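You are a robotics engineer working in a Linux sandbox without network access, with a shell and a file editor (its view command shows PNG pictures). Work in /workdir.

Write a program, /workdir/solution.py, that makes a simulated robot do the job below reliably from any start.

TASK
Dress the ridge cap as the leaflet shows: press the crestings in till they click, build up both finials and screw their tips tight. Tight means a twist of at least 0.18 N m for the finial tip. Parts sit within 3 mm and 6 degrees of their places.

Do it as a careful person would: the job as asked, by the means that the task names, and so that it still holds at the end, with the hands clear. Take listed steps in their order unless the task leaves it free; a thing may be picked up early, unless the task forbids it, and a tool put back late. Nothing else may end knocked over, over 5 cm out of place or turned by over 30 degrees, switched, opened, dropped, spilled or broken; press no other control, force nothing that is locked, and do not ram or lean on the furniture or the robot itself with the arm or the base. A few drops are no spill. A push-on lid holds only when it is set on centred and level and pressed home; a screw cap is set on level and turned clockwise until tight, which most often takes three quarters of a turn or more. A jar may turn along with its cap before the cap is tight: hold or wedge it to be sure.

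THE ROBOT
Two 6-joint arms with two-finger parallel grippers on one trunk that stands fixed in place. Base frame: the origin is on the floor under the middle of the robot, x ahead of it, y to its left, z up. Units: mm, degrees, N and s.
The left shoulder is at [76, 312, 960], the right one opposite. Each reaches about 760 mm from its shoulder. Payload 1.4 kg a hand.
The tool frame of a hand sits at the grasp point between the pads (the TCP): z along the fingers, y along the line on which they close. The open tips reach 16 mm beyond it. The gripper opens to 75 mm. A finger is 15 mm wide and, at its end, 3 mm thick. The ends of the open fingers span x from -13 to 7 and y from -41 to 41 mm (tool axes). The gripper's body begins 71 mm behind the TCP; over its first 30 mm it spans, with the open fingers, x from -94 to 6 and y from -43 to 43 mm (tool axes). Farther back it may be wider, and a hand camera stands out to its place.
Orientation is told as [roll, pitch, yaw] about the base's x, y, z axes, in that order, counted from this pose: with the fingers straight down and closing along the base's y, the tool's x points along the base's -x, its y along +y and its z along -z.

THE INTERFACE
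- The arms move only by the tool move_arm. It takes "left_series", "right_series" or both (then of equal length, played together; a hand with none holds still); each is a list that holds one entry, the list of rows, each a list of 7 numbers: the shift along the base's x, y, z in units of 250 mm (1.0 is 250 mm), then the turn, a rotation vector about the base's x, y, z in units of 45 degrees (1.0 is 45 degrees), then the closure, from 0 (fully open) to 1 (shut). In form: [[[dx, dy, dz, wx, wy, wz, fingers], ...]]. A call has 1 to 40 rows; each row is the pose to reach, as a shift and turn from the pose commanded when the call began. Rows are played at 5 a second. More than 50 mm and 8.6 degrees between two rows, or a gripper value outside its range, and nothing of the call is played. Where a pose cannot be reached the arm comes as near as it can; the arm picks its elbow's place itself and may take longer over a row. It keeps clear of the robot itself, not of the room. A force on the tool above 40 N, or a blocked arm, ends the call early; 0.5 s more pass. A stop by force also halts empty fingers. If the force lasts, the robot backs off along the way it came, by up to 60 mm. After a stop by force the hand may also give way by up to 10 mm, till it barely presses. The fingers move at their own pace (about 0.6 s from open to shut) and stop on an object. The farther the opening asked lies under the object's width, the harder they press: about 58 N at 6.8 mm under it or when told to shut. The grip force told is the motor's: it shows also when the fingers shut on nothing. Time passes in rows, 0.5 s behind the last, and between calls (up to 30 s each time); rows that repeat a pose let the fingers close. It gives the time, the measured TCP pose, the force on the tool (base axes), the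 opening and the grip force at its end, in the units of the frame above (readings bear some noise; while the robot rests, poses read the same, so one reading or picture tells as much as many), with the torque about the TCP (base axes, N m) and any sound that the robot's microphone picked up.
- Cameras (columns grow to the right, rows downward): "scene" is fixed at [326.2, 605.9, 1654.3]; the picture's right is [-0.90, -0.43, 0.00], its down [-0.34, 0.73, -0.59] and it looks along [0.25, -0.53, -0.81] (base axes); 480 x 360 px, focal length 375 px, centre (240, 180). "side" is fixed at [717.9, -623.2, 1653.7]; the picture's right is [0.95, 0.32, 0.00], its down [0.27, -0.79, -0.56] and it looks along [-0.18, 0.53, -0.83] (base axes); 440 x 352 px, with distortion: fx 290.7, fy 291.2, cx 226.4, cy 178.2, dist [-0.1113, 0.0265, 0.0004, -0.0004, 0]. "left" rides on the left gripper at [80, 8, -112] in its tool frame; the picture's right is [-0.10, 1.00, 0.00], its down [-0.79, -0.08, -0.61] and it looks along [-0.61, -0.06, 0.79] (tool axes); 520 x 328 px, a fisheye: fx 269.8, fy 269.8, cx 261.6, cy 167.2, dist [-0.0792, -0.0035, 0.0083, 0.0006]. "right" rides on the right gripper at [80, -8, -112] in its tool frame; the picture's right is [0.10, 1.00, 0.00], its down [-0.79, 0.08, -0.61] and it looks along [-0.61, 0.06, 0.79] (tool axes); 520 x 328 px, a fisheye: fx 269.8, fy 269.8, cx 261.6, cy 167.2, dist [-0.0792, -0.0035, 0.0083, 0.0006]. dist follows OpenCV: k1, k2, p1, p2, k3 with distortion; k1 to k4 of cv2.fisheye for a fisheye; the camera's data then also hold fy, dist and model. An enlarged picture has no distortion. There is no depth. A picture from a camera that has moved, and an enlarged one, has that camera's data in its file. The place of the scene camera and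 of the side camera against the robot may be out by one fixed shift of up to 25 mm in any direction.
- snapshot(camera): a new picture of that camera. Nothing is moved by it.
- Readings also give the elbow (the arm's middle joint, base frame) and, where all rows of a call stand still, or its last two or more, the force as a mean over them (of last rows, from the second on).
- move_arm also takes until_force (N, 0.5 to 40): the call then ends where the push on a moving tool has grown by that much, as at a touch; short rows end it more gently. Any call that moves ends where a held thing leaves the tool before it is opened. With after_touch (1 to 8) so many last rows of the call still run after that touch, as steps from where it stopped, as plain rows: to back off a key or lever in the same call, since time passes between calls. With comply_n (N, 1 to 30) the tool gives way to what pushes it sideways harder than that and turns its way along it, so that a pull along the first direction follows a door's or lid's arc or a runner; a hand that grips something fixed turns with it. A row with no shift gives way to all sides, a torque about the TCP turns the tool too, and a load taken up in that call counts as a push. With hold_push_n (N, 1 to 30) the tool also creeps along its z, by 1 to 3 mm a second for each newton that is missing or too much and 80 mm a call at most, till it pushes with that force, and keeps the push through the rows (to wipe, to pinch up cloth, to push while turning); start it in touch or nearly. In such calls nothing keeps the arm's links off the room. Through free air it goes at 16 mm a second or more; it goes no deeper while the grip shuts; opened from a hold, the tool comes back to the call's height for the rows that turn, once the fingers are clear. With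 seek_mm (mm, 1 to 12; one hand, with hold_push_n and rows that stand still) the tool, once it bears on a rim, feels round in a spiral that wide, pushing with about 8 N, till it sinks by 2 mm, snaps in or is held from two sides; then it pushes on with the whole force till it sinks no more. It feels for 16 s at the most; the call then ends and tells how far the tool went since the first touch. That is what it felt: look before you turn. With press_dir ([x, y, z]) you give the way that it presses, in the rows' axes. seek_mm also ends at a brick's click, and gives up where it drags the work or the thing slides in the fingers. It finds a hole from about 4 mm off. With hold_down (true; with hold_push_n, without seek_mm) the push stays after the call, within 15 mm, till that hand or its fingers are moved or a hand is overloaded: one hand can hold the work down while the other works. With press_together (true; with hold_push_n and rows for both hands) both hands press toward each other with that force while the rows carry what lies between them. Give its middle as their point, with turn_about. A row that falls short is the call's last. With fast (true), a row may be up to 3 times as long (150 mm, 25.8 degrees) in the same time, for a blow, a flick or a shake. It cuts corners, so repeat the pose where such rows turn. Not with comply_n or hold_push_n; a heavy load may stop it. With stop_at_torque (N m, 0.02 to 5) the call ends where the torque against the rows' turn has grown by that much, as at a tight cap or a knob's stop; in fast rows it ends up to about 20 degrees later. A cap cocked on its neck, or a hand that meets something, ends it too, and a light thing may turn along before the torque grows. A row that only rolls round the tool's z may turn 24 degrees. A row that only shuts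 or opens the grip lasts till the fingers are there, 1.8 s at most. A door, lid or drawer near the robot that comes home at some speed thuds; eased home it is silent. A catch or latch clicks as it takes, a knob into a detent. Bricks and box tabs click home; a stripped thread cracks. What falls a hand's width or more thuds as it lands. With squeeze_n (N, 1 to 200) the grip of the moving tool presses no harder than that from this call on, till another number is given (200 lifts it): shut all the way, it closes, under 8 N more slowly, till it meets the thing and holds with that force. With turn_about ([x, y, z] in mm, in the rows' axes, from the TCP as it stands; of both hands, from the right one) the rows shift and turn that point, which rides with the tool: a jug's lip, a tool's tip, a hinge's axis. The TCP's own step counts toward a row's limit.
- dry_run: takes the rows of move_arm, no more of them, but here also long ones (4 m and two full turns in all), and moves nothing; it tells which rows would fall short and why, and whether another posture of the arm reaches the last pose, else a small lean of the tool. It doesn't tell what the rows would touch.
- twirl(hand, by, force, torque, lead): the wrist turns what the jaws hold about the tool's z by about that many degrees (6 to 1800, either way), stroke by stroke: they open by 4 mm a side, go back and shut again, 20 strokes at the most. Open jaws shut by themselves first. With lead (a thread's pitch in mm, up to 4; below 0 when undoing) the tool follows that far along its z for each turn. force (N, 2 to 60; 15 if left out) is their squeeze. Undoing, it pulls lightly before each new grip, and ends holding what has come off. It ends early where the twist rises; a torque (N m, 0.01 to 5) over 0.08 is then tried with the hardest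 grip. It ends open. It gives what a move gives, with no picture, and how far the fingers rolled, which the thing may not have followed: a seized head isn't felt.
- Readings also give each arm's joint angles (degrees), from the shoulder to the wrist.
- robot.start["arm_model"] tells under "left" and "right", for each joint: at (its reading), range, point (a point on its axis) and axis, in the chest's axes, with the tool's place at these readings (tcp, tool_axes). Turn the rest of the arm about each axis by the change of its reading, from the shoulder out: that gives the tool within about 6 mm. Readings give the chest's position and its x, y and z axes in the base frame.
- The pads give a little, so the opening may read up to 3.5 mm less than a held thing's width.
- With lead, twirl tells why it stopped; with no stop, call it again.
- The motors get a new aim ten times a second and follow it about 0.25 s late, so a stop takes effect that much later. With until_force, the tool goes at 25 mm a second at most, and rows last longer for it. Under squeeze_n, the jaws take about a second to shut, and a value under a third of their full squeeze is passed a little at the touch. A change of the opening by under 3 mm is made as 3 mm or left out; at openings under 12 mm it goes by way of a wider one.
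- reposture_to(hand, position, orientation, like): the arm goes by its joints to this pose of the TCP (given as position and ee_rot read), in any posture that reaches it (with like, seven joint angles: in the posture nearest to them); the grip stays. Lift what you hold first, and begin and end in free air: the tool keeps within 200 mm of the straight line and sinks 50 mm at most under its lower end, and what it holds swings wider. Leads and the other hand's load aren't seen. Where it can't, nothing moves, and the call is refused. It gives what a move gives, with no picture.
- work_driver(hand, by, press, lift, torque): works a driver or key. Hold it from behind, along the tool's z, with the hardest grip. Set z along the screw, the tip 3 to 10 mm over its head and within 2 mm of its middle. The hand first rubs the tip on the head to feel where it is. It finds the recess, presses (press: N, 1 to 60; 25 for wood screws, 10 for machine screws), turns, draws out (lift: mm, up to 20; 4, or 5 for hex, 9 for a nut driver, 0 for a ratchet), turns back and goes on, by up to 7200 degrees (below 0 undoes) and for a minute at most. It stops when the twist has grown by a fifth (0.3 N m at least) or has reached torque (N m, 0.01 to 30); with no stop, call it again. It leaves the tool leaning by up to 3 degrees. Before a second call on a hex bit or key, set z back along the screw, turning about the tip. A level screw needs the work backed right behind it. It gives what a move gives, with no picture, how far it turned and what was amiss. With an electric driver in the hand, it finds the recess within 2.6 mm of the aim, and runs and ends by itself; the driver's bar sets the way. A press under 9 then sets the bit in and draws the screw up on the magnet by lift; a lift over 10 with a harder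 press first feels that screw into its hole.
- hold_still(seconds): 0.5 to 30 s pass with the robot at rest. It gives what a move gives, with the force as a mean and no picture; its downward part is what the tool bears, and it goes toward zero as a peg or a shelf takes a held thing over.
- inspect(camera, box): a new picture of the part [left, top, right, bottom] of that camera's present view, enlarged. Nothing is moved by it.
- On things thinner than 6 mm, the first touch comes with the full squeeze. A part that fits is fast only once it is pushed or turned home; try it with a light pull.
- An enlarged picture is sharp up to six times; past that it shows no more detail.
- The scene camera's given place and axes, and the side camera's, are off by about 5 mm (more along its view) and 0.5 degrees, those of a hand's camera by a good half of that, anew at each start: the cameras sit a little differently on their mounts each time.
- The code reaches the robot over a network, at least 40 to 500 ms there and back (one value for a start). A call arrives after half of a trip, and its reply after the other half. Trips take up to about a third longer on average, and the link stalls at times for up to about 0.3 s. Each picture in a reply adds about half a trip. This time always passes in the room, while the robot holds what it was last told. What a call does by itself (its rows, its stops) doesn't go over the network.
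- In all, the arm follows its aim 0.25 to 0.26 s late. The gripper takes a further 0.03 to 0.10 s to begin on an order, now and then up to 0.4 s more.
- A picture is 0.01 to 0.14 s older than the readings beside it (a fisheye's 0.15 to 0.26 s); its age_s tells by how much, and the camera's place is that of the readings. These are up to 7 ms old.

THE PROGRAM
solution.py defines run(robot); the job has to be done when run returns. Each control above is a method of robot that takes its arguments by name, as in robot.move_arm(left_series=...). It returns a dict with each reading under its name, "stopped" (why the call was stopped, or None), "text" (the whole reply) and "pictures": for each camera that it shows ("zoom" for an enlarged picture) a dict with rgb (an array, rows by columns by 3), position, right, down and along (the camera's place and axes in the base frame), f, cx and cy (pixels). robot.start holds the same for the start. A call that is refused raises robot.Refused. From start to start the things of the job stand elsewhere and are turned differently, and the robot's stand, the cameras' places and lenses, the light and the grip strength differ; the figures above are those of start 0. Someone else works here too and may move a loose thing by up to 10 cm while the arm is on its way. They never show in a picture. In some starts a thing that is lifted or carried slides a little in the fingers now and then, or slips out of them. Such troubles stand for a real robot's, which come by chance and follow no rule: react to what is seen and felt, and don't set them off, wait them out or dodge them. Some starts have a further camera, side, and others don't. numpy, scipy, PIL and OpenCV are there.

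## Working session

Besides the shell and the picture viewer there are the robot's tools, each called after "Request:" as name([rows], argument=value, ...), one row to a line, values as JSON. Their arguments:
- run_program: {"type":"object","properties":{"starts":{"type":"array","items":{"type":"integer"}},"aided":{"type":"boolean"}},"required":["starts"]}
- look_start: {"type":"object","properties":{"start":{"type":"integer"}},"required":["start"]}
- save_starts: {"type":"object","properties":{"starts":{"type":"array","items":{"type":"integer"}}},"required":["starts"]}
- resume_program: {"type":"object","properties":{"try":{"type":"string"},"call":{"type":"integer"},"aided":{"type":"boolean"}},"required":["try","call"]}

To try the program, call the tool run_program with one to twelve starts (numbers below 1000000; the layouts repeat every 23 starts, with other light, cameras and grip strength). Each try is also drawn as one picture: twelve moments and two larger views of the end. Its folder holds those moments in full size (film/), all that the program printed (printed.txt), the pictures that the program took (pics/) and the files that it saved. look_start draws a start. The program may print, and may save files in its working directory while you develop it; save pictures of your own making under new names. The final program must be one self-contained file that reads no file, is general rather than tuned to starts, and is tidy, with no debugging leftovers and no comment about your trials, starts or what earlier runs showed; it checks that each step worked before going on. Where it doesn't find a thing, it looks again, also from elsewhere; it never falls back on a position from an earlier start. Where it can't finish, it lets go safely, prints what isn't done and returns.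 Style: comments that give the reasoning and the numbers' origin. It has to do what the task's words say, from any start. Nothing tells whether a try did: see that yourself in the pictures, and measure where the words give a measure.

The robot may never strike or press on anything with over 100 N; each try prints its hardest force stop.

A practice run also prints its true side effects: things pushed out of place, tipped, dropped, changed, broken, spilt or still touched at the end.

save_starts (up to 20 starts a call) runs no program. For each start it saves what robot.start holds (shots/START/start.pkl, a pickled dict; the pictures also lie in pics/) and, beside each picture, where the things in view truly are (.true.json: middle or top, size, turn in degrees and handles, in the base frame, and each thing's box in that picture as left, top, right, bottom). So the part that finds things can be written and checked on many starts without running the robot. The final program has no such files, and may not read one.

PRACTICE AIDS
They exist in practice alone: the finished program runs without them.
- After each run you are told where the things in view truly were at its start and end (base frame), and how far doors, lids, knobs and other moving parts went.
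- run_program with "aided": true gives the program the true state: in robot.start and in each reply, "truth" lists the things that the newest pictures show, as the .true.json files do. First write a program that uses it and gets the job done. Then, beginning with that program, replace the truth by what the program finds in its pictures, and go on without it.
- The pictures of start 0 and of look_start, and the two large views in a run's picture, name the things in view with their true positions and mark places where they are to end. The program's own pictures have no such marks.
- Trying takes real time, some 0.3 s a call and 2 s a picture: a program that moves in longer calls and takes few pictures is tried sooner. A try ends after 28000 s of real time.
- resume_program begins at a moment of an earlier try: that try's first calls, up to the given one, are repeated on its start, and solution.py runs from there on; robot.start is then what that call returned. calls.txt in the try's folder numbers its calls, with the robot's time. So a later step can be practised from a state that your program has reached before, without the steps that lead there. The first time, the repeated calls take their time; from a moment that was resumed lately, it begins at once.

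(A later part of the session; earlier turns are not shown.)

```bash
cd /workdir; cat src/70_survey.py
```

```text
# ---------------------------------------------------------------- finding the things

# Places of the tool (x, y to the arm's side, z, lean, bearing to the arm's side) from which its
# camera overlooks its half of the table. All are well above the rods and the leaflet.
LOOKOUTS = [(470, 150, 1010, 22, 0), (385, 160, 1000, 15, 0), (385, 400, 1000, 15, 0),
            (530, 400, 1000, 27, 0), (500, 300, 1010, 25, -25), (480, 500, 1000, 25, 30)]
PARKED = (330, 480, 1020, 30, 25)
# The shares of its outline on edges by which a thing counts as found, as still there, and as not
# gone. Wrong shapes reach 0.4 among white things, and 0.15 on the bare mat.
SURE, LIKELY, FAINT = 0.55, 0.45, 0.25


def beside(arm, x, y, z, lean, bearing):
    return pose((x, arm.side * y, z), hand_axes(lean, arm.side * bearing))


class Trouble(Exception):
    """A step can't be done as things stand."""


class Bench:
    """The arms, and the things on the table as far as they have been found."""

    def __init__(self, robot):
        self.belief, self.mishaps = Belief(), (Trouble, robot.Refused)
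        self.arms = [Arm(robot, name, self.belief) for name in ("left", "right")]
        self.arms[0].other, self.arms[1].other = self.arms[::-1]
        self.ridge = Thing(self.belief)
        self.spare = [Thing(self.belief) for _ in range(2 * len(HEIGHT) + 1)]
        self.things, self.emptied = [], []

    def cloud(self, *left_out):
        """Points on all that the hands have to keep clear of."""
        racks = [self.ridge.at() @ T for T in self.emptied]
        racks += [thing.at() for thing in self.things if thing.loose and thing.kind in CRESTINGS]
        return np.vstack([apply(self.ridge.at(), CLOUDS["cleats"])] + [apply(T, CLOUDS["rack"]) for T in racks]
                         + [apply(thing.at(), CLOUDS[thing.kind]) for thing in self.things
                            if not thing.holder and thing not in left_out])

    def travel(self, arm, goal, width=None):
        """Each leg of the route has to be seen done before the next, or the soft arm cuts corners."""
        for T in route(arm, goal, self.cloud()):
            for attempt in range(7):
                if np.linalg.norm((arm.tool() - T)[:3, 3]) < (15 if attempt else 0 if T is goal else 1):
                    break
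                if attempt == 6:
                    raise Trouble(f"the {arm.name} arm is held up")
                arm.go(T, width=width)
                if arm.held:
                    self.check_grip(arm)

    def check_grip(self, arm):
        if not arm.holding():
            raise Trouble(f"the {arm.held.kind} isn't in the hand")

    def look(self, arm, *spots):
        """Fits the arm and the known things to a wide picture, and then to enlarged ones of the
        spots (a point of the room, and how many mm round it)."""
        look = Look(arm, self.things)
        for thing in self.things:
            if thing.holder is arm:
                thing.may_slide(0.7, 1)
            elif not thing.fitted_to:
                self.belief.loosen(thing.slot, thing.doubts(0.25, 0.05, 0.03, 0.1))
        # Nothing is taken for settled, or an early misfit would never be shaken off.
        self.belief.loosen(arm.offset, [0.05, 0.05, 0.05, 0.1, 0.1, 0.1])
        self.belief.loosen(arm.base, 0.3)
        targets = [thing for thing in self.things if thing.holder is None]
        look.accept([look.wide], targets, look.search(look.wide, targets)[0])
        if arm.held:
            look.accept([look.wide], [arm.held], look.search(look.wide, [arm.held], boldness=2)[0])
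            targets.append(arm.held)
        for thing in targets:
            if (thing.loose or thing.holder) and look.seen[thing] > 25 and look.proof[thing] < LIKELY:
                self.seek_nearby(look, thing)
        if spots:
            look.accept([look.enlarge(*spot) for spot in spots], targets, self.belief.mean)
        for thing in targets:
            if thing.kind == "hood" and not thing.fitted_to and look.seen[thing] > 60 and look.quality[thing] < 0.72:
                self.seek_turned(look, look.views[-1], thing)
        return look

    def seek_turned(self, look, view, hood):
        """A hood's cone fits its picture however it is turned, so other turns are tried for its flat end."""
        before, results = self.belief.cov.copy(), []
        self.belief.loosen(hood.slot[5:], 20)
        for angle in range(-60, 61, 6):
            mean = self.belief.mean.copy()
            mean[hood.slot[5]] += angle
            mean = look.refine([view], [hood], mean, (4, 3, 2))[0]
            results.append((look.quality[hood] + 0.07 * (angle == 0), angle, mean))
        _, angle, mean = max(results)
        if angle:
            look.accept([view], [hood], mean, (3, 2))
        else:
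            self.belief.cov = before

    def seek_nearby(self, look, thing):
        """Follows a part that has slid in the fingers or been nudged on the table."""
        before = self.belief.mean.copy(), self.belief.cov.copy(), thing.guess
        if thing.holder:
            thing.may_slide(6, 10)
        else:
            thing.put(thing.at(), 10, 0.5, 0.2, 6)
        mean = look.refine([look.wide], [thing], look.search(look.wide, [thing])[0])[0]
        if look.quality[thing] > max(SURE, look.proof[thing] + 0.2):
            look.accept([look.wide], [thing], mean, (3, 2))
        else:
            self.belief.mean, self.belief.cov, thing.guess = before

    def calibrate(self, arm):
        """Finds from the open fingers how the camera sits on the hand."""
        look = Look(arm, [])
        mean = look.search(look.wide, [1, -1])[0]
        look.accept([look.wide], [1, -1], mean)
        for side in (1, -1):
            look.enlarge(apply(arm.tool(), (0, side * arm.width / 2, -5)), 35)
        look.accept(look.views, [1, -1], self.belief.mean)
        return min(look.quality.values()) > 0.5

    def find_ridge(self, look):
        """Looks for a white bar of the ridge's size, and returns the belief's mean for the best fit
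        of the ridge's outline to it."""
        white, _, free = look.masks()
        cell = 5
        grid = np.stack(np.meshgrid(np.arange(400, 950, cell), np.arange(-500, 500, cell), TABLE + 30), -1)[:, :, 0]
        at = look.wide.pixels(apply(inverse(look.camera()), grid)).astype(np.float32)
        plan = cv2.remap(((white - 0.4) * free).astype(np.float32), at[..., 0], at[..., 1], cv2.INTER_LINEAR)
        around = np.stack(np.meshgrid(*[np.arange(-40, 41) * cell] * 2, 0), -1)[:, :, 0]
        guesses = []
        for yaw in range(0, 180, 6):
            beyond = (np.abs(apply(standing(0, 0, 0, -yaw), around)[..., :2]) - (152, 48)).max(-1)
            inside, outside = beyond < 0, (beyond > 10) & (beyond < 35)
            match = cv2.filter2D(plan, -1, inside / inside.sum() - outside / outside.sum(),
                                 borderType=cv2.BORDER_CONSTANT)
            guesses.append((match.max(), *grid.reshape(-1, 3)[match.argmax(), :2], yaw))
        ridge, results = self.ridge, []
        ridge.kind = "ridge"
        look.things = [ridge]
        for _, x, y, yaw in sorted(guesses)[-4:]:
            ridge.put(standing(x, y, TABLE, yaw), 20, 0.1, 0.05, 5)
            mean = look.refine([look.wide], [ridge], look.search(look.wide, [ridge], 20000)[0],
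                               (10, 8, 6, 4, 3, 2))[0]
            results.append((look.quality[ridge], len(results), ridge.guess, mean))
        _, _, guess, mean = max(results)
        ridge.put(guess, 20, 0.1, 0.05, 5)
        return mean

    def take_bearings(self, arm):
        """Fits an arm that knows little of its errors to the ridge, with both rods enlarged."""
        look, ridge = Look(arm, self.things), self.ridge
        before = self.belief.mean
        if ridge in self.things:
            mean = look.search(look.wide, [thing for thing in self.things if not thing.holder], 20000)[0]
        else:
            mean = self.find_ridge(look)
        self.belief.mean = look.refine([look.wide], [ridge], mean)[0]
        for x in (-ROD_X, ROD_X):
            look.enlarge(apply(ridge.at(), (x, 0, 85)), 110)
        mean = look.shake(look.views, ridge)
        look.refine(look.views, [ridge], mean, (2,))
        if look.quality[ridge] < SURE:
            self.belief.mean = before
            return False
        look.accept(look.views, [ridge], mean, (3, 2))
        self.things[:] = [ridge] + [thing for thing in self.things if thing is not ridge]
        return True

    def identify(self, look, pixel):
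        """Tries every part's shape on an enlarged picture of a spot, and keeps one that fits."""
        view = look.enlarge(look.on_level(pixel, 25), 65)
        thing, trials = self.spare[-1], []
        look.things = self.things + [thing]

        def suppose(kind, yaw):
            thing.kind = kind
            foot = RACK_TOP if kind in CRESTINGS else 0
            R = turn((0, 0, yaw))
            x, y, _ = look.on_level(pixel, foot + 0.4 * HEIGHT[kind]) - R @ thing.shape.middle
            thing.put(pose((x, y, TABLE + foot), R), 9, 1, 0.2, 10)

        for kind in HEIGHT:
            for yaw in range(0, 360 if kind == "hood" else 180 if kind in CRESTINGS else 1, 30):
                suppose(kind, yaw)
                trials.append((look.search(view, [thing], 800, finest=4)[1], kind, yaw))
        results = []
        for _, kind, yaw in sorted(trials)[-4:]:
            suppose(kind, yaw)
            mean = look.refine([view], [thing], look.search(view, [thing], finest=2)[0], (8, 6, 4, 3, 2))[0]
            results.append((look.quality[thing] * (look.seen[thing] > 40), kind, yaw, len(results), mean))
        quality, kind, yaw, _, mean = max(results)
        look.things = self.things
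        # White on white, a part's inner edges may not show. Then it has to beat the other shapes clearly.
        if quality < np.clip(1.5 * max([0] + [result[0] for result in results if result[1] != kind]), LIKELY, SURE):
            return None
        suppose(kind, yaw)
        self.things.append(self.spare.pop())
        look.accept([view], [thing], mean, (3, 2))
        if kind == "hood":
            self.seek_turned(look, view, thing)
        thing.credit = look.proof[thing]
        # One on the same spot was known before. There are two of a kind, so a third is a mistake.
        twins = [other for other in self.things if other.kind == kind]
        for other in twins[:-1]:
            if other.loose and np.linalg.norm((other.at() - thing.at())[:3, 3]) < 25:
                other.credit = 0
        weakest = min((other for other in twins if not other.holder), key=lambda other: other.credit)
        if len(twins) > 2 or weakest.credit == 0:
            self.forget(weakest)
        return thing

    def forget(self, thing):
        self.things.remove(thing)
        thing.holder = thing.fitted_to = None
        self.spare.append(thing)

    def discover(self, look):
        """Drops what the wide picture fails to show, and identifies its white and dark spots that
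        nothing explains."""
        for thing in [thing for thing in self.things if thing.loose and look.seen[thing] > 25]:
            thing.credit = look.proof[thing]
            if thing.credit < 0.3:
                self.forget(thing)
        white, dark, free = look.masks()
        spots = ((white | dark) & free).astype(np.uint8)
        eye = look.camera()[:3, 3]
        # The leaflet is one large patch once its print is bridged.
        count, labels, stats, middles = cv2.connectedComponentsWithStats(
            cv2.morphologyEx(spots, cv2.MORPH_CLOSE, np.ones((3, 3))))
        scale = np.linalg.norm(look.on_level(middles[1:], 25) - eye, axis=1) / look.wide.focal[0]
        area = np.r_[0, stats[1:, cv2.CC_STAT_AREA] * scale ** 2]
        spots &= ((area > 200) & (area < 12000))[labels]
        for _ in range(16):
            depth = cv2.distanceTransform(spots, cv2.DIST_L2, 3)
            if depth.max() < 2.5:
                break
            pixel = np.array(np.unravel_index(depth.argmax(), depth.shape)[::-1], float)
            scale = np.linalg.norm(look.on_level(pixel, 25) - eye) / look.wide.focal[0]
            patch = np.argwhere(spots & (labels == labels.flat[depth.argmax()]))[:, ::-1]
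            for _ in range(3):
                near = patch[np.linalg.norm(patch - pixel, axis=1) * scale < 45]
                pixel = near.mean(0)
            if (len(near) * scale ** 2 > 200 and scale < 2.2 and not self.by_leaflet(look.on_level(pixel, 25))
                    and self.identify(look, pixel)):
                spots &= look.masks()[2]
                near = near[np.linalg.norm(near - pixel, axis=1) * scale < 10]
            spots[near[:, 1], near[:, 0]] = 0

    def by_leaflet(self, point):
        """Whether a point lies behind the ridge, where the leaflet stands and shows parts of its own."""
        ridge = self.ridge.at()
        along, across, _ = apply(inverse(ridge), point)
        return abs(along) < 240 and across * np.sign(ridge[0, 1]) > 60

    def missing(self):
        return [kind for kind in HEIGHT if sum(thing.kind == kind for thing in self.things) < 2]

    def survey(self):
        """Each arm finds how its camera sits, and then where it stands among the things."""
        for arm in self.arms:
            calibrated = oriented = False
            for k, lookout in enumerate(LOOKOUTS):
                if k >= 4 and oriented:
                    break
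                arm.go(beside(arm, *lookout), step=40, width=OPEN)
                calibrated = calibrated or self.calibrate(arm)
                oriented = oriented or self.take_bearings(arm)
                if oriented:
                    self.discover(self.look(arm))
            arm.go(beside(arm, *PARKED), step=40)
            if not oriented:
                raise Trouble("the ridge cap isn't to be seen")

    def reorient(self):
        """Takes the arms' errors and the ridge's place for unknown again, in case a misfit has crept in."""
        self.belief.loosen(self.ridge.slot, self.ridge.doubts(10, 0.1, 0.05, 3))
        for arm in self.arms:
            self.belief.loosen(arm.offset, OFFSET / 2)
            for lookout in LOOKOUTS:
                self.travel(arm, beside(arm, *lookout))
                if self.take_bearings(arm):
                    break
            self.look(arm)
            self.park(arm)

    def search(self, kind, arms):
        """Goes from lookout to lookout till both parts of a kind are known."""
        for lookouts, arm in product((LOOKOUTS[:4], LOOKOUTS[4:]), arms):
            for lookout in lookouts:
                if kind in self.missing():
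                    self.travel(arm, beside(arm, *lookout), OPEN)
                    self.discover(self.look(arm))
            self.park(arm)

    def park(self, arm):
        if np.linalg.norm((arm.tool() - beside(arm, *PARKED))[:3, 3]) > 40:
            self.travel(arm, beside(arm, *PARKED))
```

```bash
cd /workdir; cat src/75_plans.py src/90_job.py
```

```text
# ---------------------------------------------------------------- choosing how to hold a part

# How high on the part the pads' middle is set, how wide the part is there, and by how much the
# fingers open beyond that. The fingertips' corners lie about 9 mm below the pads' middle, and so
# just clear the table, the hood's slope, the lily's curls and the clover's lower leaves.
Grip = namedtuple("Grip", "height width spare")
GRIPS = dict(lily=Grip(59.5, 21.8, 12), clover=Grip(55, 22, 10), ring=Grip(26, 37, 12),
             hood=Grip(52, 33.6, 16), washer=Grip(10, 34.2, 16), pedestal=Grip(37, 27.4, 16),
             globe=Grip(23, 48.2, 14), collar=Grip(10.5, 34.2, 16), tip=Grip(12.5, 28.2, 16),
             knob=Grip(71.7, 9.4, 20))      # a tip by its top, where knob and taper both bear
LETTING_GO = 5.0     # mm by which the fingers open to let a part go
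RAKING = 45.0        # mm by which a hood that is too far to grip is drawn nearer

Plan = namedtuple("Plan", "cost arm part take put")


def place_of(kind, end):
    """Where the leaflet puts a part on the ridge, toward one end (1 or -1)."""
    if kind in CRESTINGS:
        return standing(end * (CRESTINGS.index(kind) + 0.5) * SLOT_PITCH, 0, RIDGE_TOP)
    below = FINIAL[:FINIAL.index(kind)]
    return standing(end * ROD_X, 0, PLATE_TOP + sum(HEIGHT[other] for other in below), 90 - 90 * end)


def entry_of(kind):
    """How high a part is over its place when its lower end comes to the slot or the rod."""
    return TENON if kind in CRESTINGS else ROD_TOP - place_of(kind, 1)[2, 3]


def holding(kind, lean, bearing):
    """The tool's pose in the frame of the part that it holds."""
    R = hand_axes(lean, bearing)
    return pose(GRIPS[kind].height * UP - R @ PAD, R)


def shortfall(value, least, ample):
    """0 for an ample value, rising to 1 at the least that will do, and endless below that."""
    return np.inf if value < least else (max(ample - value, 0) / (ample - least)) ** 2


def strain(arm, T):
    """How awkward a pose is. The elbow is straight at a reading of 14 degrees. Under 50 the arm
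    trembles as it moves, and under 29 it can't be set to a millimetre at all."""
    if arm.beyond_reach(T):
        return np.inf
    q, miss = arm.joints_for(T, arm.zero)
    if miss > 0.5:
        return np.inf
    return (shortfall(arm.room_in_joints(np.r_[q[:2], 90, q[3:]]), 3, 15) + 2 * shortfall(q[2], 29, 62)
            + 0.05 * ((q[4] - 90) / 30) ** 2)


def stance_cost(arm, tool, width, rise, cloud):
    """How awkward and cramped it is for the hand to stand there, that far open, and to rise."""
    cost = strain(arm, tool) + strain(arm, raised(tool, rise))
    if cost < np.inf:
        fingers, body = gaps(arm, tool, width, cloud)
        cost += shortfall(fingers, 0, 8) + 2 * shortfall(body, 3, 18)
    return cost


def outward(arm, T):
    """The bearing, in the frame of an upright part at T, that leads away from the shoulder."""
    return heading(T[:3, 3] - arm.points[0]) - heading(T[:3, 0])


def stances(arm, kind, T, lean, width, rise, cloud):
    """The cost of each bearing, in the part's frame, from which the hand can hold the part at T
    and rise with it."""
    costs = {bearing: stance_cost(arm, T @ holding(kind, lean, bearing), width, rise, cloud)
             for bearing in ((-90, 90) if kind in CRESTINGS else range(0, 360, 10))
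             if abs(wrap(bearing - outward(arm, T))) < 80}
    return {bearing: cost for bearing, cost in costs.items() if cost < np.inf}


def longest_stroke(arm, T, cloud):
    """The hand's poses, 8 degrees apart and in the frame of a tip at T, along the longest
    clockwise arc that it can make with ease."""
    def easy(hand):
        return stance_cost(arm, T @ hand, GRIPS["tip"].width + GRIPS["tip"].spare, 0, cloud) < 1.3

    def sweep(lean, angles):
        return list(takewhile(easy, (holding("tip", lean, outward(arm, T) + a) for a in angles)))

    return max((sweep(lean, range(4, 70, 8))[::-1] + sweep(lean, range(-4, -70, -8))
                for lean in (55, 60, 65, 70)), key=len)


def plans(arm, part, goal, cloud):
    """Ways to take a part and bring it to its goal with the same lean of the hand.

    Only the hood has a front, so only it must be held from the same side at both ends.
    """
    kind, grip = part.kind, GRIPS[part.kind]
    for lean in np.arange(30, 70, 2.5):
        takes = stances(arm, kind, upright(part.at()), lean, grip.width + grip.spare, 15, cloud)
        puts = takes and stances(arm, kind, goal, lean, grip.width + LETTING_GO, entry_of(kind) + 6, cloud)
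        for a, b in product(takes, puts):
            if a == b or kind != "hood":
                yield Plan(takes[a] + puts[b] + 0.01 * lean, arm, part,
                           holding(kind, lean, a), holding(kind, lean, b))


def cheapest(options):
    """Of options that begin with their cost, the best one that will do at all."""
    return min((option for option in options if option[0] < np.inf), key=lambda option: option[0], default=None)


def holds(arm, part, grip, lean, cloud):
    """Plans for just lifting a finial's part by one of the GRIPS."""
    T, width = upright(part.at()), GRIPS[grip].width + GRIPS[grip].spare
    for swing in range(-45, 46, 5):
        hand = holding(grip, lean, outward(arm, T) + swing)
        yield Plan(stance_cost(arm, T @ hand, width, 15, cloud), arm, part, hand, hand)


def easiest_hold(arm, part, cloud):
    return cheapest(plan for lean in np.arange(35, 70, 2.5) for plan in holds(arm, part, part.kind, lean, cloud))


def hooks(arm, hood, hand, cloud):
    """Plans for raking a hood nearer with a tip that the hand holds by its knob, from the tip's -x.

    Tilted outward, the tip reaches some 35 mm beyond the pads, and the 45 degree shoulder of its
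    foot stands about upright. The waist over that shoulder is laid 5 mm behind the neck's far edge.
    """
    T = upright(hood.at())
    for tilt, swing in product((40, 45, 50, 55), range(-20, 21, 5)):
        frame = standing(0, 0, HEIGHT["hood"], outward(arm, T) + swing)
        start = (frame @ pose((GRIPS["hood"].width / 2 + 5, 0, 0), turn((0, -tilt, 0)))
                 @ pose((8.6, 0, -19.9)) @ hand)
        back = pose(-RAKING * frame[:3, 0])
        cost = sum(stance_cost(arm, T @ tool, 0, 25, cloud) for tool in (start, back @ start))
        room = gap_to(BOUNDS["hood"], apply(inverse(T @ back), cloud))
        yield Plan(cost + shortfall(room, 0, 10) + ((tilt - 50) / 15) ** 2, arm, hood, start, back @ start)


def easiest_raking(arm, hood, tip, cloud):
    """The cost of raking a hood nearer, and the plans for taking the tip and for hooking with it."""
    options = []
    for lean in range(20, 50, 5):
        take = cheapest(holds(arm, tip, "knob", lean, cloud))
        take = take and take._replace(put=holding("knob", lean, 0))
        hook = take and cheapest(hooks(arm, hood, take.put, cloud))
        options += [(take.cost + hook.cost, take, hook)] if hook else []
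    return cheapest(options)


def spots_for(arm, kind, hand, goal, visited, cloud):
    """Costs and poses at which a part, held that way, can be set down to be taken again for its goal.

    It should keep away from where the camera will hang, 137 mm behind the fingers, when the hand
    comes to the visited places from the shoulder's side or 25 degrees off it.
    """
    shoulder, grip = arm.points[0] * (1, 1, 0), GRIPS[kind]
    visited = np.array(visited) * (1, 1, 0)
    cameras = np.vstack([visited - 137 * unit(visited - shoulder) @ turn((0, 0, a)) for a in (-25, 0, 25)])
    size = np.linalg.norm(SHAPES[kind].corners[:, :2], axis=1).max()
    for radius, bearing in product(range(450, 700, 30), range(-50, 51, 5)):
        place = shoulder + turn((0, 0, bearing)) @ (radius, 0, 0)
        room = np.linalg.norm(cloud[:, :2] - place[:2], axis=1).min() - size
        if room < 15 or not on_work_area(place, size + 20):
            continue
        cost = (shortfall(room, 10, 40) + np.linalg.norm(place[:2] - goal[:2, 3]) / 400
                + np.exp(-np.square(cameras - place).sum(1) / (size + 30) ** 2).sum())
        for swing in range(-40, 41, 20):
            T = standing(*place[:2], TABLE, bearing + swing - heading(hand[:3, 2]))
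            askew = wrap(outward(arm, T) - outward(arm, goal)) / 60 if kind == "hood" else 0
            yield cost + askew ** 2 + stance_cost(arm, T @ hand, grip.width + grip.spare, 15, cloud), T


def run(robot):
    fitter = Fitter(robot)
    to_do = list(product(CRESTINGS + FINIAL, (1, -1)))
    try:
        fitter.survey()
        while to_do:
            fitter.fill(*to_do[0])
            to_do.pop(0)
        print("The ridge cap is dressed and both tips are tight.")
    except fitter.mishaps as mishap:
        fitter.withdraw()
        print(f"Stopped: {mishap}. Not fitted: {', '.join(kind for kind, _ in to_do)}.")
```

```bash
cd /workdir; sed -n 1,220p src/80_skills.py
```

```text
# ---------------------------------------------------------------- handling a part

STROKES = 45         # about twice as many as the thread's 5.6 turns take
ATTEMPTS = 6         # at each place
AWKWARD = 3.5        # a plan that costs more than this is worth making room for


class Fitter(Bench):
    """Takes the parts and fits them."""

    # ------------------------------------------------------------ taking and setting down

    def sight(self, plan, proof):
        """Makes sure, by that share of its outline, that the part is where the plan has it."""
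        part, planned = plan.part, plan.part.at()
        if self.look(plan.arm, part.spot()).proof[part] < proof:
            self.forget(part)
            raise Trouble(f"the {part.kind} isn't where it was")
        change = inverse(planned) @ part.at()
        if np.linalg.norm(change[:3, 3]) > 15 or np.linalg.norm(turn_of(change)) > 15:
            raise Trouble(f"the {part.kind} has moved")

    def take(self, plan, proof, grip=None):
        """Grips a part and lifts it."""
        arm, part, grip = plan.arm, plan.part, GRIPS[grip or plan.part.kind]

        def stance(rise=0):
            return raised(upright(part.at()) @ plan.take, rise)

        # The fingertips stay 15 mm over the part till it has been seen to be still there.
        self.travel(arm, stance(HEIGHT[part.kind] - grip.height + 24), grip.width + grip.spare)
        self.belief.loosen(part.slot, part.doubts(2, 0.5, 0.3, 2))
        self.sight(plan, proof)
        arm.go(stance(6), step=8)
        for rise in (5, 0, 0, 0):
            self.sight(plan, proof)
            if arm.settle(stance(rise), PAD, (1.5, 1.5, 1.0, 1.5, 1.5, 1.5)) < 1.7 and rise == 0:
                break
        else:
            raise Trouble(f"the hand doesn't come to rest at the {part.kind}")
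        if part.kind in CRESTINGS:
            self.emptied.append(inverse(self.ridge.at()) @ stance() @ inverse(plan.put))
        arm.grip(0)
        # The jaws centre the part and square it up. A round or two-faced one counts as turned the
        # way in which it will be set down.
        off = inverse(arm.tool()) @ stance()
        off = nudge(np.r_[off[:3, 3], turn_of(off)] * (1, 0, 1, 0, 1, 0))
        part.put(off @ inverse(plan.put), 0.3, 0.3, 0.5, 0.5, holder=arm)
        part.may_slide(1.2, 1)
        arm.held, arm.gripped, arm.sounds = part, grip.width, ""
        self.check_grip(arm)
        arm.go(raised(arm.tool(), 45), step=8, free=False, push=0.5 * UP)
        self.check_grip(arm)
        self.look(arm, part.spot(15))

    def let_go(self, arm):
        part, grip = arm.held, GRIPS[arm.held.kind]
        arm.rest()
        arm.grip(grip.width + (LETTING_GO if part.kind in CRESTINGS else grip.spare))
        arm.held = None

    def back_off(self, arm):
        """Draws the open hand back from a part, or straight up if something stands behind it."""
        T = arm.tool()
        path = [pose(-35 * T[:3, 2]) @ T, pose(-60 * T[:3, 2] + 10 * UP) @ T]
        if min(gaps(arm, B, arm.width, self.cloud())[1] for B in path) < 10:
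            path = [raised(T, 45)]
        arm.go(*path, step=8)

    def set_down(self, arm):
        """Stands the finial's part that is in the hand on a free spot, handy for this arm's rod."""
        part = arm.held
        goal = min((self.ridge.at() @ place_of(part.kind, end) for end in (1, -1)),
                   key=lambda T: np.linalg.norm(T[:3, 3] - arm.points[0]))
        visited = [thing.at()[:3, 3] for thing in self.loose()] + 2 * [goal[:3, 3]]
        spot = cheapest(spots_for(arm, part.kind, inverse(part.at()), goal, visited, self.cloud()))
        if not spot:
            raise Trouble(f"there is no room for the {part.kind}")
        self.travel(arm, raised(spot[1], 20) @ inverse(part.at()))
        self.look(arm, part.spot(15))
        self.check_grip(arm)
        arm.go(spot[1] @ inverse(part.at()), step=4, free=False, push=-UP)
        x, y, _ = part.in_room()[:3, 3]
        yaw = heading(part.in_room()[:3, 0])
        self.let_go(arm)
        part.put(standing(x, y, TABLE, yaw), 3, 0.5, 0.2, 3)
        self.back_off(arm)
        self.look(arm, part.spot())

    def put_back(self, arm):
        """Returns the cresting that is in the hand to its rack."""
        part, slot = arm.held, self.emptied[-1]
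        self.enter(arm, slot)
        arm.go(self.over(arm, slot, 0), step=4, free=False, push=-UP)
        self.let_go(arm)
        part.put(self.ridge.at() @ slot, 1, 1, 1, 1)
        self.back_off(arm)

    # ------------------------------------------------------------ making room

    def loose(self, *kinds):
        return [thing for thing in self.things if thing.loose and thing.kind in (kinds or FINIAL)]

    def nearest_first(self, T):
        return sorted(self.arms, key=lambda arm: np.linalg.norm(T[:3, 3] - arm.points[0]))

    def choose(self, parts, goal):
        """The best way to fill a place, by the nearest arm and with the first part if that is easy."""
        best = None
        for part, arm in product(parts, self.nearest_first(goal)):
            best = cheapest([*plans(arm, part, goal, self.cloud(part)), *filter(None, [best])])
            if best and best.cost < 1.5:
                break
        return best

    def most_in_the_way(self, plan, goal=None):
        tools = [plan.part.at() @ plan.take] + ([] if goal is None else [goal @ plan.put])
        return max((other for other in self.loose() if other is not plan.part), default=plan.part,
                   key=lambda other: sum(stance_cost(plan.arm, T, OPEN, 0, apply(other.at(), CLOUDS[other.kind]))
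                                         for T in tools))

    def rake(self, take, hook, proof):
        """Draws a hood nearer that stands beyond the fingertips' reach."""
        arm, tip, hood = take.arm, take.part, hook.part

        def stance(drawn, rise):
            tool = hood.at() @ between(hook.take, hook.put, drawn)
            return raised(tool @ inverse(take.put), rise) @ inverse(tip.at())

        self.take(take, proof, "knob")
        # From the level hand only the neck is in view, so the hood is first seen from a steeper one.
        start = stance(0, 45)
        self.travel(arm, drawn_in(arm, pose(start[:3, 3], hand_axes(42, heading(start[:3, 2])))))
        self.sight(hook, proof)
        self.travel(arm, stance(0, 30))
        for _ in range(2):
            self.look(arm, hood.spot())
            arm.settle(stance(0, 20), apply(tip.at(), (0, 0, 20)), (2, 2, 3, 3, 3, 3))
        for drawn, rise in ((0, -2), (1, 0), (0.8, 5), (0.8, 35)):
            arm.go(stance(drawn, rise), step=4, free=False)
        hood.put(pose((stance(0.8, 0) - stance(0, 0))[:3, 3]) @ hood.at(), 15, 0.5, 0.2, 10)
        self.look(arm, hood.spot())

    def pick_up(self, part, proof, depth=3):
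        """Takes up the part, or a tip with which it has raked it nearer, or else a neighbour that
        is in the way of that. Returns the arm, if any of this can be done."""
        arm, bare = self.nearest_first(part.at())[0], self.cloud(*self.loose())
        plan, tips = easiest_hold(arm, part, bare), self.loose("tip")
        if part.kind == "hood" and tips and not (plan and plan.cost < AWKWARD):
            tip = min(tips, key=lambda tip: np.linalg.norm(tip.at()[:3, 3] - arm.points[0]))
            if raking := easiest_raking(arm, part, tip, self.cloud(part, tip)):
                self.rake(*raking[1:], proof)
                return arm
            plan = (easiest_raking(arm, part, tip, bare) or [None])[-1]
        elif hold := easiest_hold(arm, part, self.cloud(part)):
            self.take(hold, proof)
            return arm
        return plan and depth and self.pick_up(self.most_in_the_way(plan), proof, depth - 1)

    def make_way(self, part, goal, proof, itself):
        """Moves a neighbour that keeps the hand from a part or its goal, or else the part itself:
        nearer, or turned the better way."""
        bare = self.cloud(part, *self.loose())
        plan = not itself and cheapest(plans(self.nearest_first(goal)[0], part, goal, bare))
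        if plan and plan.cost < AWKWARD:
            part = self.most_in_the_way(plan, goal)
        arm = part.kind in FINIAL and self.pick_up(part, proof)
        if arm:
            self.set_down(arm)
        return bool(arm)

    def fetch(self, kind, end, proof):
        """Gets a part into a hand that can fit it, and returns that arm."""
        for moves in range(5):
            goal = self.ridge.at() @ place_of(kind, end)
            self.search(kind, self.nearest_first(goal))
            parts = sorted(self.loose(kind), key=lambda part: -end * (inverse(self.ridge.at()) @ part.at())[0, 3])
            if not parts:
                raise Trouble(f"no {kind} is to be seen")
            # A cresting that has slipped into its slot has to be taken again, to be pressed home.
            parts = [part for part in parts if np.linalg.norm((part.at() - goal)[:3, 3]) < 10] or parts
            plan = self.choose(parts, goal)
            if plan and plan.cost < AWKWARD or moves == 4:
                break
            if not self.make_way(parts[0], goal, proof, itself=kind == "hood" and moves % 2 == 0):
                break
        if not plan:
            raise Trouble(f"the {kind} can't be reached")
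        self.take(plan, proof)
        return plan.arm

    # ------------------------------------------------------------ fitting

    def over(self, arm, place, height):
        """The hand's pose with its part at that height over a place on the ridge."""
        return raised(self.ridge.at() @ place, height) @ inverse(arm.held.at())

    def off_place(self, thing, place):
        """How far a part is from a place on the ridge: along it, across it and upward."""
        return (inverse(self.ridge.at()) @ thing.in_room() - place)[:3, 3]

    def height(self, arm, place):
        self.check_grip(arm)
        return self.off_place(arm.held, place)[2]

    def line_up(self, arm, place, height, tolerance, half=35):
        """Looks and corrects till a picture shows the part's lower end over its place."""
        part = arm.held
        lower_end = (0, 0, part.shape.corners[:, 2].min())
        for _ in range(8):
            self.check_grip(arm)
            self.look(arm, (apply(part.in_room(), lower_end), half))
            goal, point = self.over(arm, place, height), apply(part.at(), lower_end)
            if np.abs(arm.off_by(goal, point, tolerance)[0]).max() < 1:
                return
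            arm.settle(goal, point, 0.8 * np.array(tolerance), tries=4)

    def enter(self, arm, place):
        """Brings the tenon into its slot, or the bore onto its rod."""
```

```bash
cd /workdir; sed -n 221,440p src/80_skills.py
```

```text
        part, entry = arm.held, entry_of(arm.held.kind)
        self.travel(arm, self.over(arm, place, entry + 18))
        self.check_grip(arm)
        self.look(arm, part.spot(20))
        for _ in range(5):
            arm.go(self.over(arm, place, entry + 7), step=5)
            self.line_up(arm, place, entry + 6, (1.1, 1.1, 3.5, 1.5, 1.5, 1.5))
            arm.go(self.over(arm, place, entry - 10), step=3, free=False)
            # The arm is so soft that the least rubbing stops it, so it may need a light push.
            for force in (1.5, 3) if part.kind in CRESTINGS else (1, 2):
                if self.height(arm, place) > entry - 7:
                    arm.follow([arm.joints_for(self.over(arm, place, entry - 10))[0]], free=False, push=-force * UP)
            if self.height(arm, place) < entry - 6:
                return
        raise Trouble(f"the {part.kind} won't go in")

    def press(self, arm, place):
        """Presses a cresting straight down, harder each time, till it clicks.

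        The aims that make a straight push lie 10 mm ahead of the hand for each newton, so it takes
        long rows to build it up. A push along a plain line would go sideways and tip the ridge.
        Some of the push is kept at the end, or the arm would spring up and draw the tenon out.
        """
        def clicked():
            return "snap" in arm.sounds or "click" in arm.sounds

        for force in (22, 27, 32, 37, 42):
            if not clicked():
                arm.follow(arm.line([self.over(arm, place, 2)], 3), free=False, push=-3 * UP)
                self.check_grip(arm)
            if not clicked():
                aims = [arm.q + arm.yield_under(-f * UP, arm.q) for f in (6, 6, force, force, force, 8, 5, 3)]
                arm.send(aims, [1] * len(aims), fast=True)
        if not clicked():
            raise Trouble(f"the {arm.held.kind} doesn't click")

    def lower(self, arm, place):
        """Slides a round part down its rod till it rests."""
        arm.go(self.over(arm, place, 0), step=8, free=False)
        if self.height(arm, place) > 2:
            arm.follow([arm.joints_for(self.over(arm, place, 0))[0]], free=False, push=-1.5 * UP)
        if self.height(arm, place) > 12:
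            raise Trouble(f"the {arm.held.kind} sticks on its rod")

    def lower_hood(self, arm, place):
        """Slides a hood down its rod and past the ridge's end.

        Its flat end has 1 mm to spare there, so it is set square, drawn outward against the rod and
        tilted away; where it still catches, it is turned to and fro. It goes in short stages: held
        up in a long one, the arm would tip the ridge.
        """
        top, neck = RIDGE_TOP - PLATE_TOP, pose(GRIPS["hood"].height * UP)
        arm.go(self.over(arm, place, top + 9), step=8, free=False)
        self.line_up(arm, place, top + 9, (2.5, 2.5, 5, 1, 1, 0.7), 70)
        push = 1.5 * (self.ridge.at() @ place)[:3, 0] - UP
        for tilt, twist in ((1.5, 0), (3, 0), (3, 3), (3, -3), (0, 0)):
            before = np.inf
            while 2.5 < (height := self.height(arm, place)) < before - 2:
                swing = neck @ pose(R=turn(np.multiply((0, -tilt, twist), min(height / top, 1)))) @ inverse(neck)
                arm.go(self.over(arm, place @ swing, max(height - 13, -3)), step=5, free=False, push=push)
                before = height
        if self.height(arm, place) > 6:
            raise Trouble("the hood sticks on its rod")

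    def screw(self, arm, tip, place):
        """Turns a tip down its thread, stroke by stroke, till it is tight."""
        width = GRIPS["tip"].width + GRIPS["tip"].spare
        stroke = longest_stroke(arm, upright(tip.at()), self.cloud(tip))

        def poses(hands):
            return [upright(tip.at()) @ hand for hand in hands]

        def nearest():
            return int(np.argmin([np.linalg.norm(turn_of(T @ inverse(arm.tool()))) for T in poses(stroke)]))

        def measure():
            self.belief.loosen(tip.slot, [0, 0, 1, 0, 0, 0])
            self.look(arm, (apply(tip.at(), (0, 0, 5)), 30))
            return self.off_place(tip, place)[2]

        for count in range(STROKES):
            arm.go(*poses(stroke[nearest()::-1]), step=50)
            if count % 3 == 0:
                measure()
            arm.settle(poses(stroke)[0], PAD, (2, 2, 1.5, 2, 2, 3), tries=3)
            arm.grip(0)
            if not arm.holding():
                arm.grip(width)
                self.forget(tip)
                raise Trouble("the tip isn't on its rod")
            tight = (not arm.go(*poses(stroke[1:]), step=50, free=False, stop_at_torque=0.2)
                     and self.tighten(arm, poses(stroke[nearest():])))
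            tip.guess = raised(tip.guess, -PITCH * 8 * nearest() / 360)
            if tight:
                arm.rest()
            arm.grip(width)
            if tight and measure() < 1.5:
                return
        raise Trouble("the tip doesn't get tight")

    def tighten(self, arm, arc):
        """Goes on along the arc in small steps, and tells whether the tip got tight.

        The joints' friction adds up to 0.11 N m to the reading, so 0.32 leaves more than the 0.18 asked.
        """
        firm = 0
        for A, B in zip(arc, arc[1:]):
            for share in (0.5, 1):
                arm.go(between(A, B, share), step=50, free=False)
                firm += arm.twist > 0.32
                if firm == 3 or arm.twist > 0.48:
                    return True
        return False

    def fitted(self, kind, end):
        return next((thing for thing in self.things
                     if thing.kind == kind and thing.fitted_to and thing.guess[0, 3] * end > 0), None)

    def seat(self, part, place):
        """Takes a part for sitting in its place. A tip first rests on the end of its rod."""
        tip = part.kind == "tip"
        part.put(raised(place, THREAD * tip), 0.4, 2 if tip else 0.5, 0.3, 0.5, fitted_to=self.ridge)

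    def confirm(self, arm, part):
        """Makes sure that a part shows in its place. White on white its outline may be faint; then
        it is viewed from the lookouts too, and must at least not turn up on the table."""
        part.credit = self.look(arm, part.spot(20)).proof[part]
        for lookout in LOOKOUTS:
            if part.fitted_to and part.credit < LIKELY:
                self.travel(arm, beside(arm, *lookout), OPEN)
                look = self.look(arm, part.spot(20))
                part.credit = max(part.credit, look.proof[part])
                self.discover(look)
        if part.fitted_to and part.credit < FAINT:
            self.forget(part)
        if not part.fitted_to:
            raise Trouble("a part isn't in its place")
        part.credit = 1.0

    def fit(self, kind, end, proof):
        place = place_of(kind, end)
        arm, part = self.nearest_first(self.ridge.at() @ place)[0], self.fitted(kind, end)
        if not part:
            arm = next((arm for arm in self.arms if arm.held), None) or self.fetch(kind, end, proof)
            part = arm.held
            self.enter(arm, place)
            if kind in CRESTINGS:
                self.press(arm, place)
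            elif kind == "hood":
                self.lower_hood(arm, place)
            else:
                self.lower(arm, place)
            self.let_go(arm)
            self.seat(part, place)
        if kind == "tip":
            self.screw(arm, part, place)
        self.back_off(arm)
        self.confirm(arm, part)
        self.park(arm)

    # ------------------------------------------------------------ when things go wrong

    def recover(self, arm, kind, end, attempt):
        """Brings a hand up clear. A part that has left it has to be found anew, unless it was over
        its place, and one that can't be fitted as it is held is set down."""
        place, part = place_of(kind, end), arm.held
        # What it has learnt of its friction while it was held up by something is worthless.
        arm.lead, arm.droop = FRICTION_LEAD, np.zeros(6)
        if not part:
            return
        at_place = (np.abs(self.off_place(part, place)) < (10, 10, entry_of(kind) + 25)).all()
        if not arm.holding():
            self.let_go(arm)
            if not at_place:
                self.forget(part)
            elif kind in FINIAL:
                self.seat(part, place)
            else:
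                part.put(self.ridge.at() @ place, 1, 2, 1, 1)
                self.back_off(arm)
            return
        if at_place:
            arm.go(self.over(arm, place, entry_of(kind) + 18), step=8, free=False, push=UP)
            part.may_slide(2, 6)
            if attempt > 1:
                self.reorient()
        if part.kind in FINIAL and (part.kind != kind or strain(arm, self.over(arm, place, 0)) > AWKWARD):
            self.set_down(arm)

    def fill(self, kind, end):
        """Fills one place on the ridge, trying again where a step fails."""
        for attempt in range(ATTEMPTS):
            try:
                for arm in self.arms if attempt else ():
                    self.recover(arm, kind, end, attempt)
                # A part that is found again where it seemed to be gone is just hard to make out.
                return self.fit(kind, end, proof=FAINT if attempt else LIKELY)
            except self.mishaps as mishap:
                if attempt == ATTEMPTS - 1:
                    raise
                print(f"Trying again: {mishap}.")

    def withdraw(self):
        """Empties the hands as gently as it can, and takes them clear."""
        for arm in self.arms:
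            with suppress(*self.mishaps):
                if arm.held:
                    (self.put_back if arm.held.kind in CRESTINGS else self.set_down)(arm)
            with suppress(*self.mishaps):
                if arm.held:
                    self.let_go(arm)
                    self.back_off(arm)
                self.park(arm)
```

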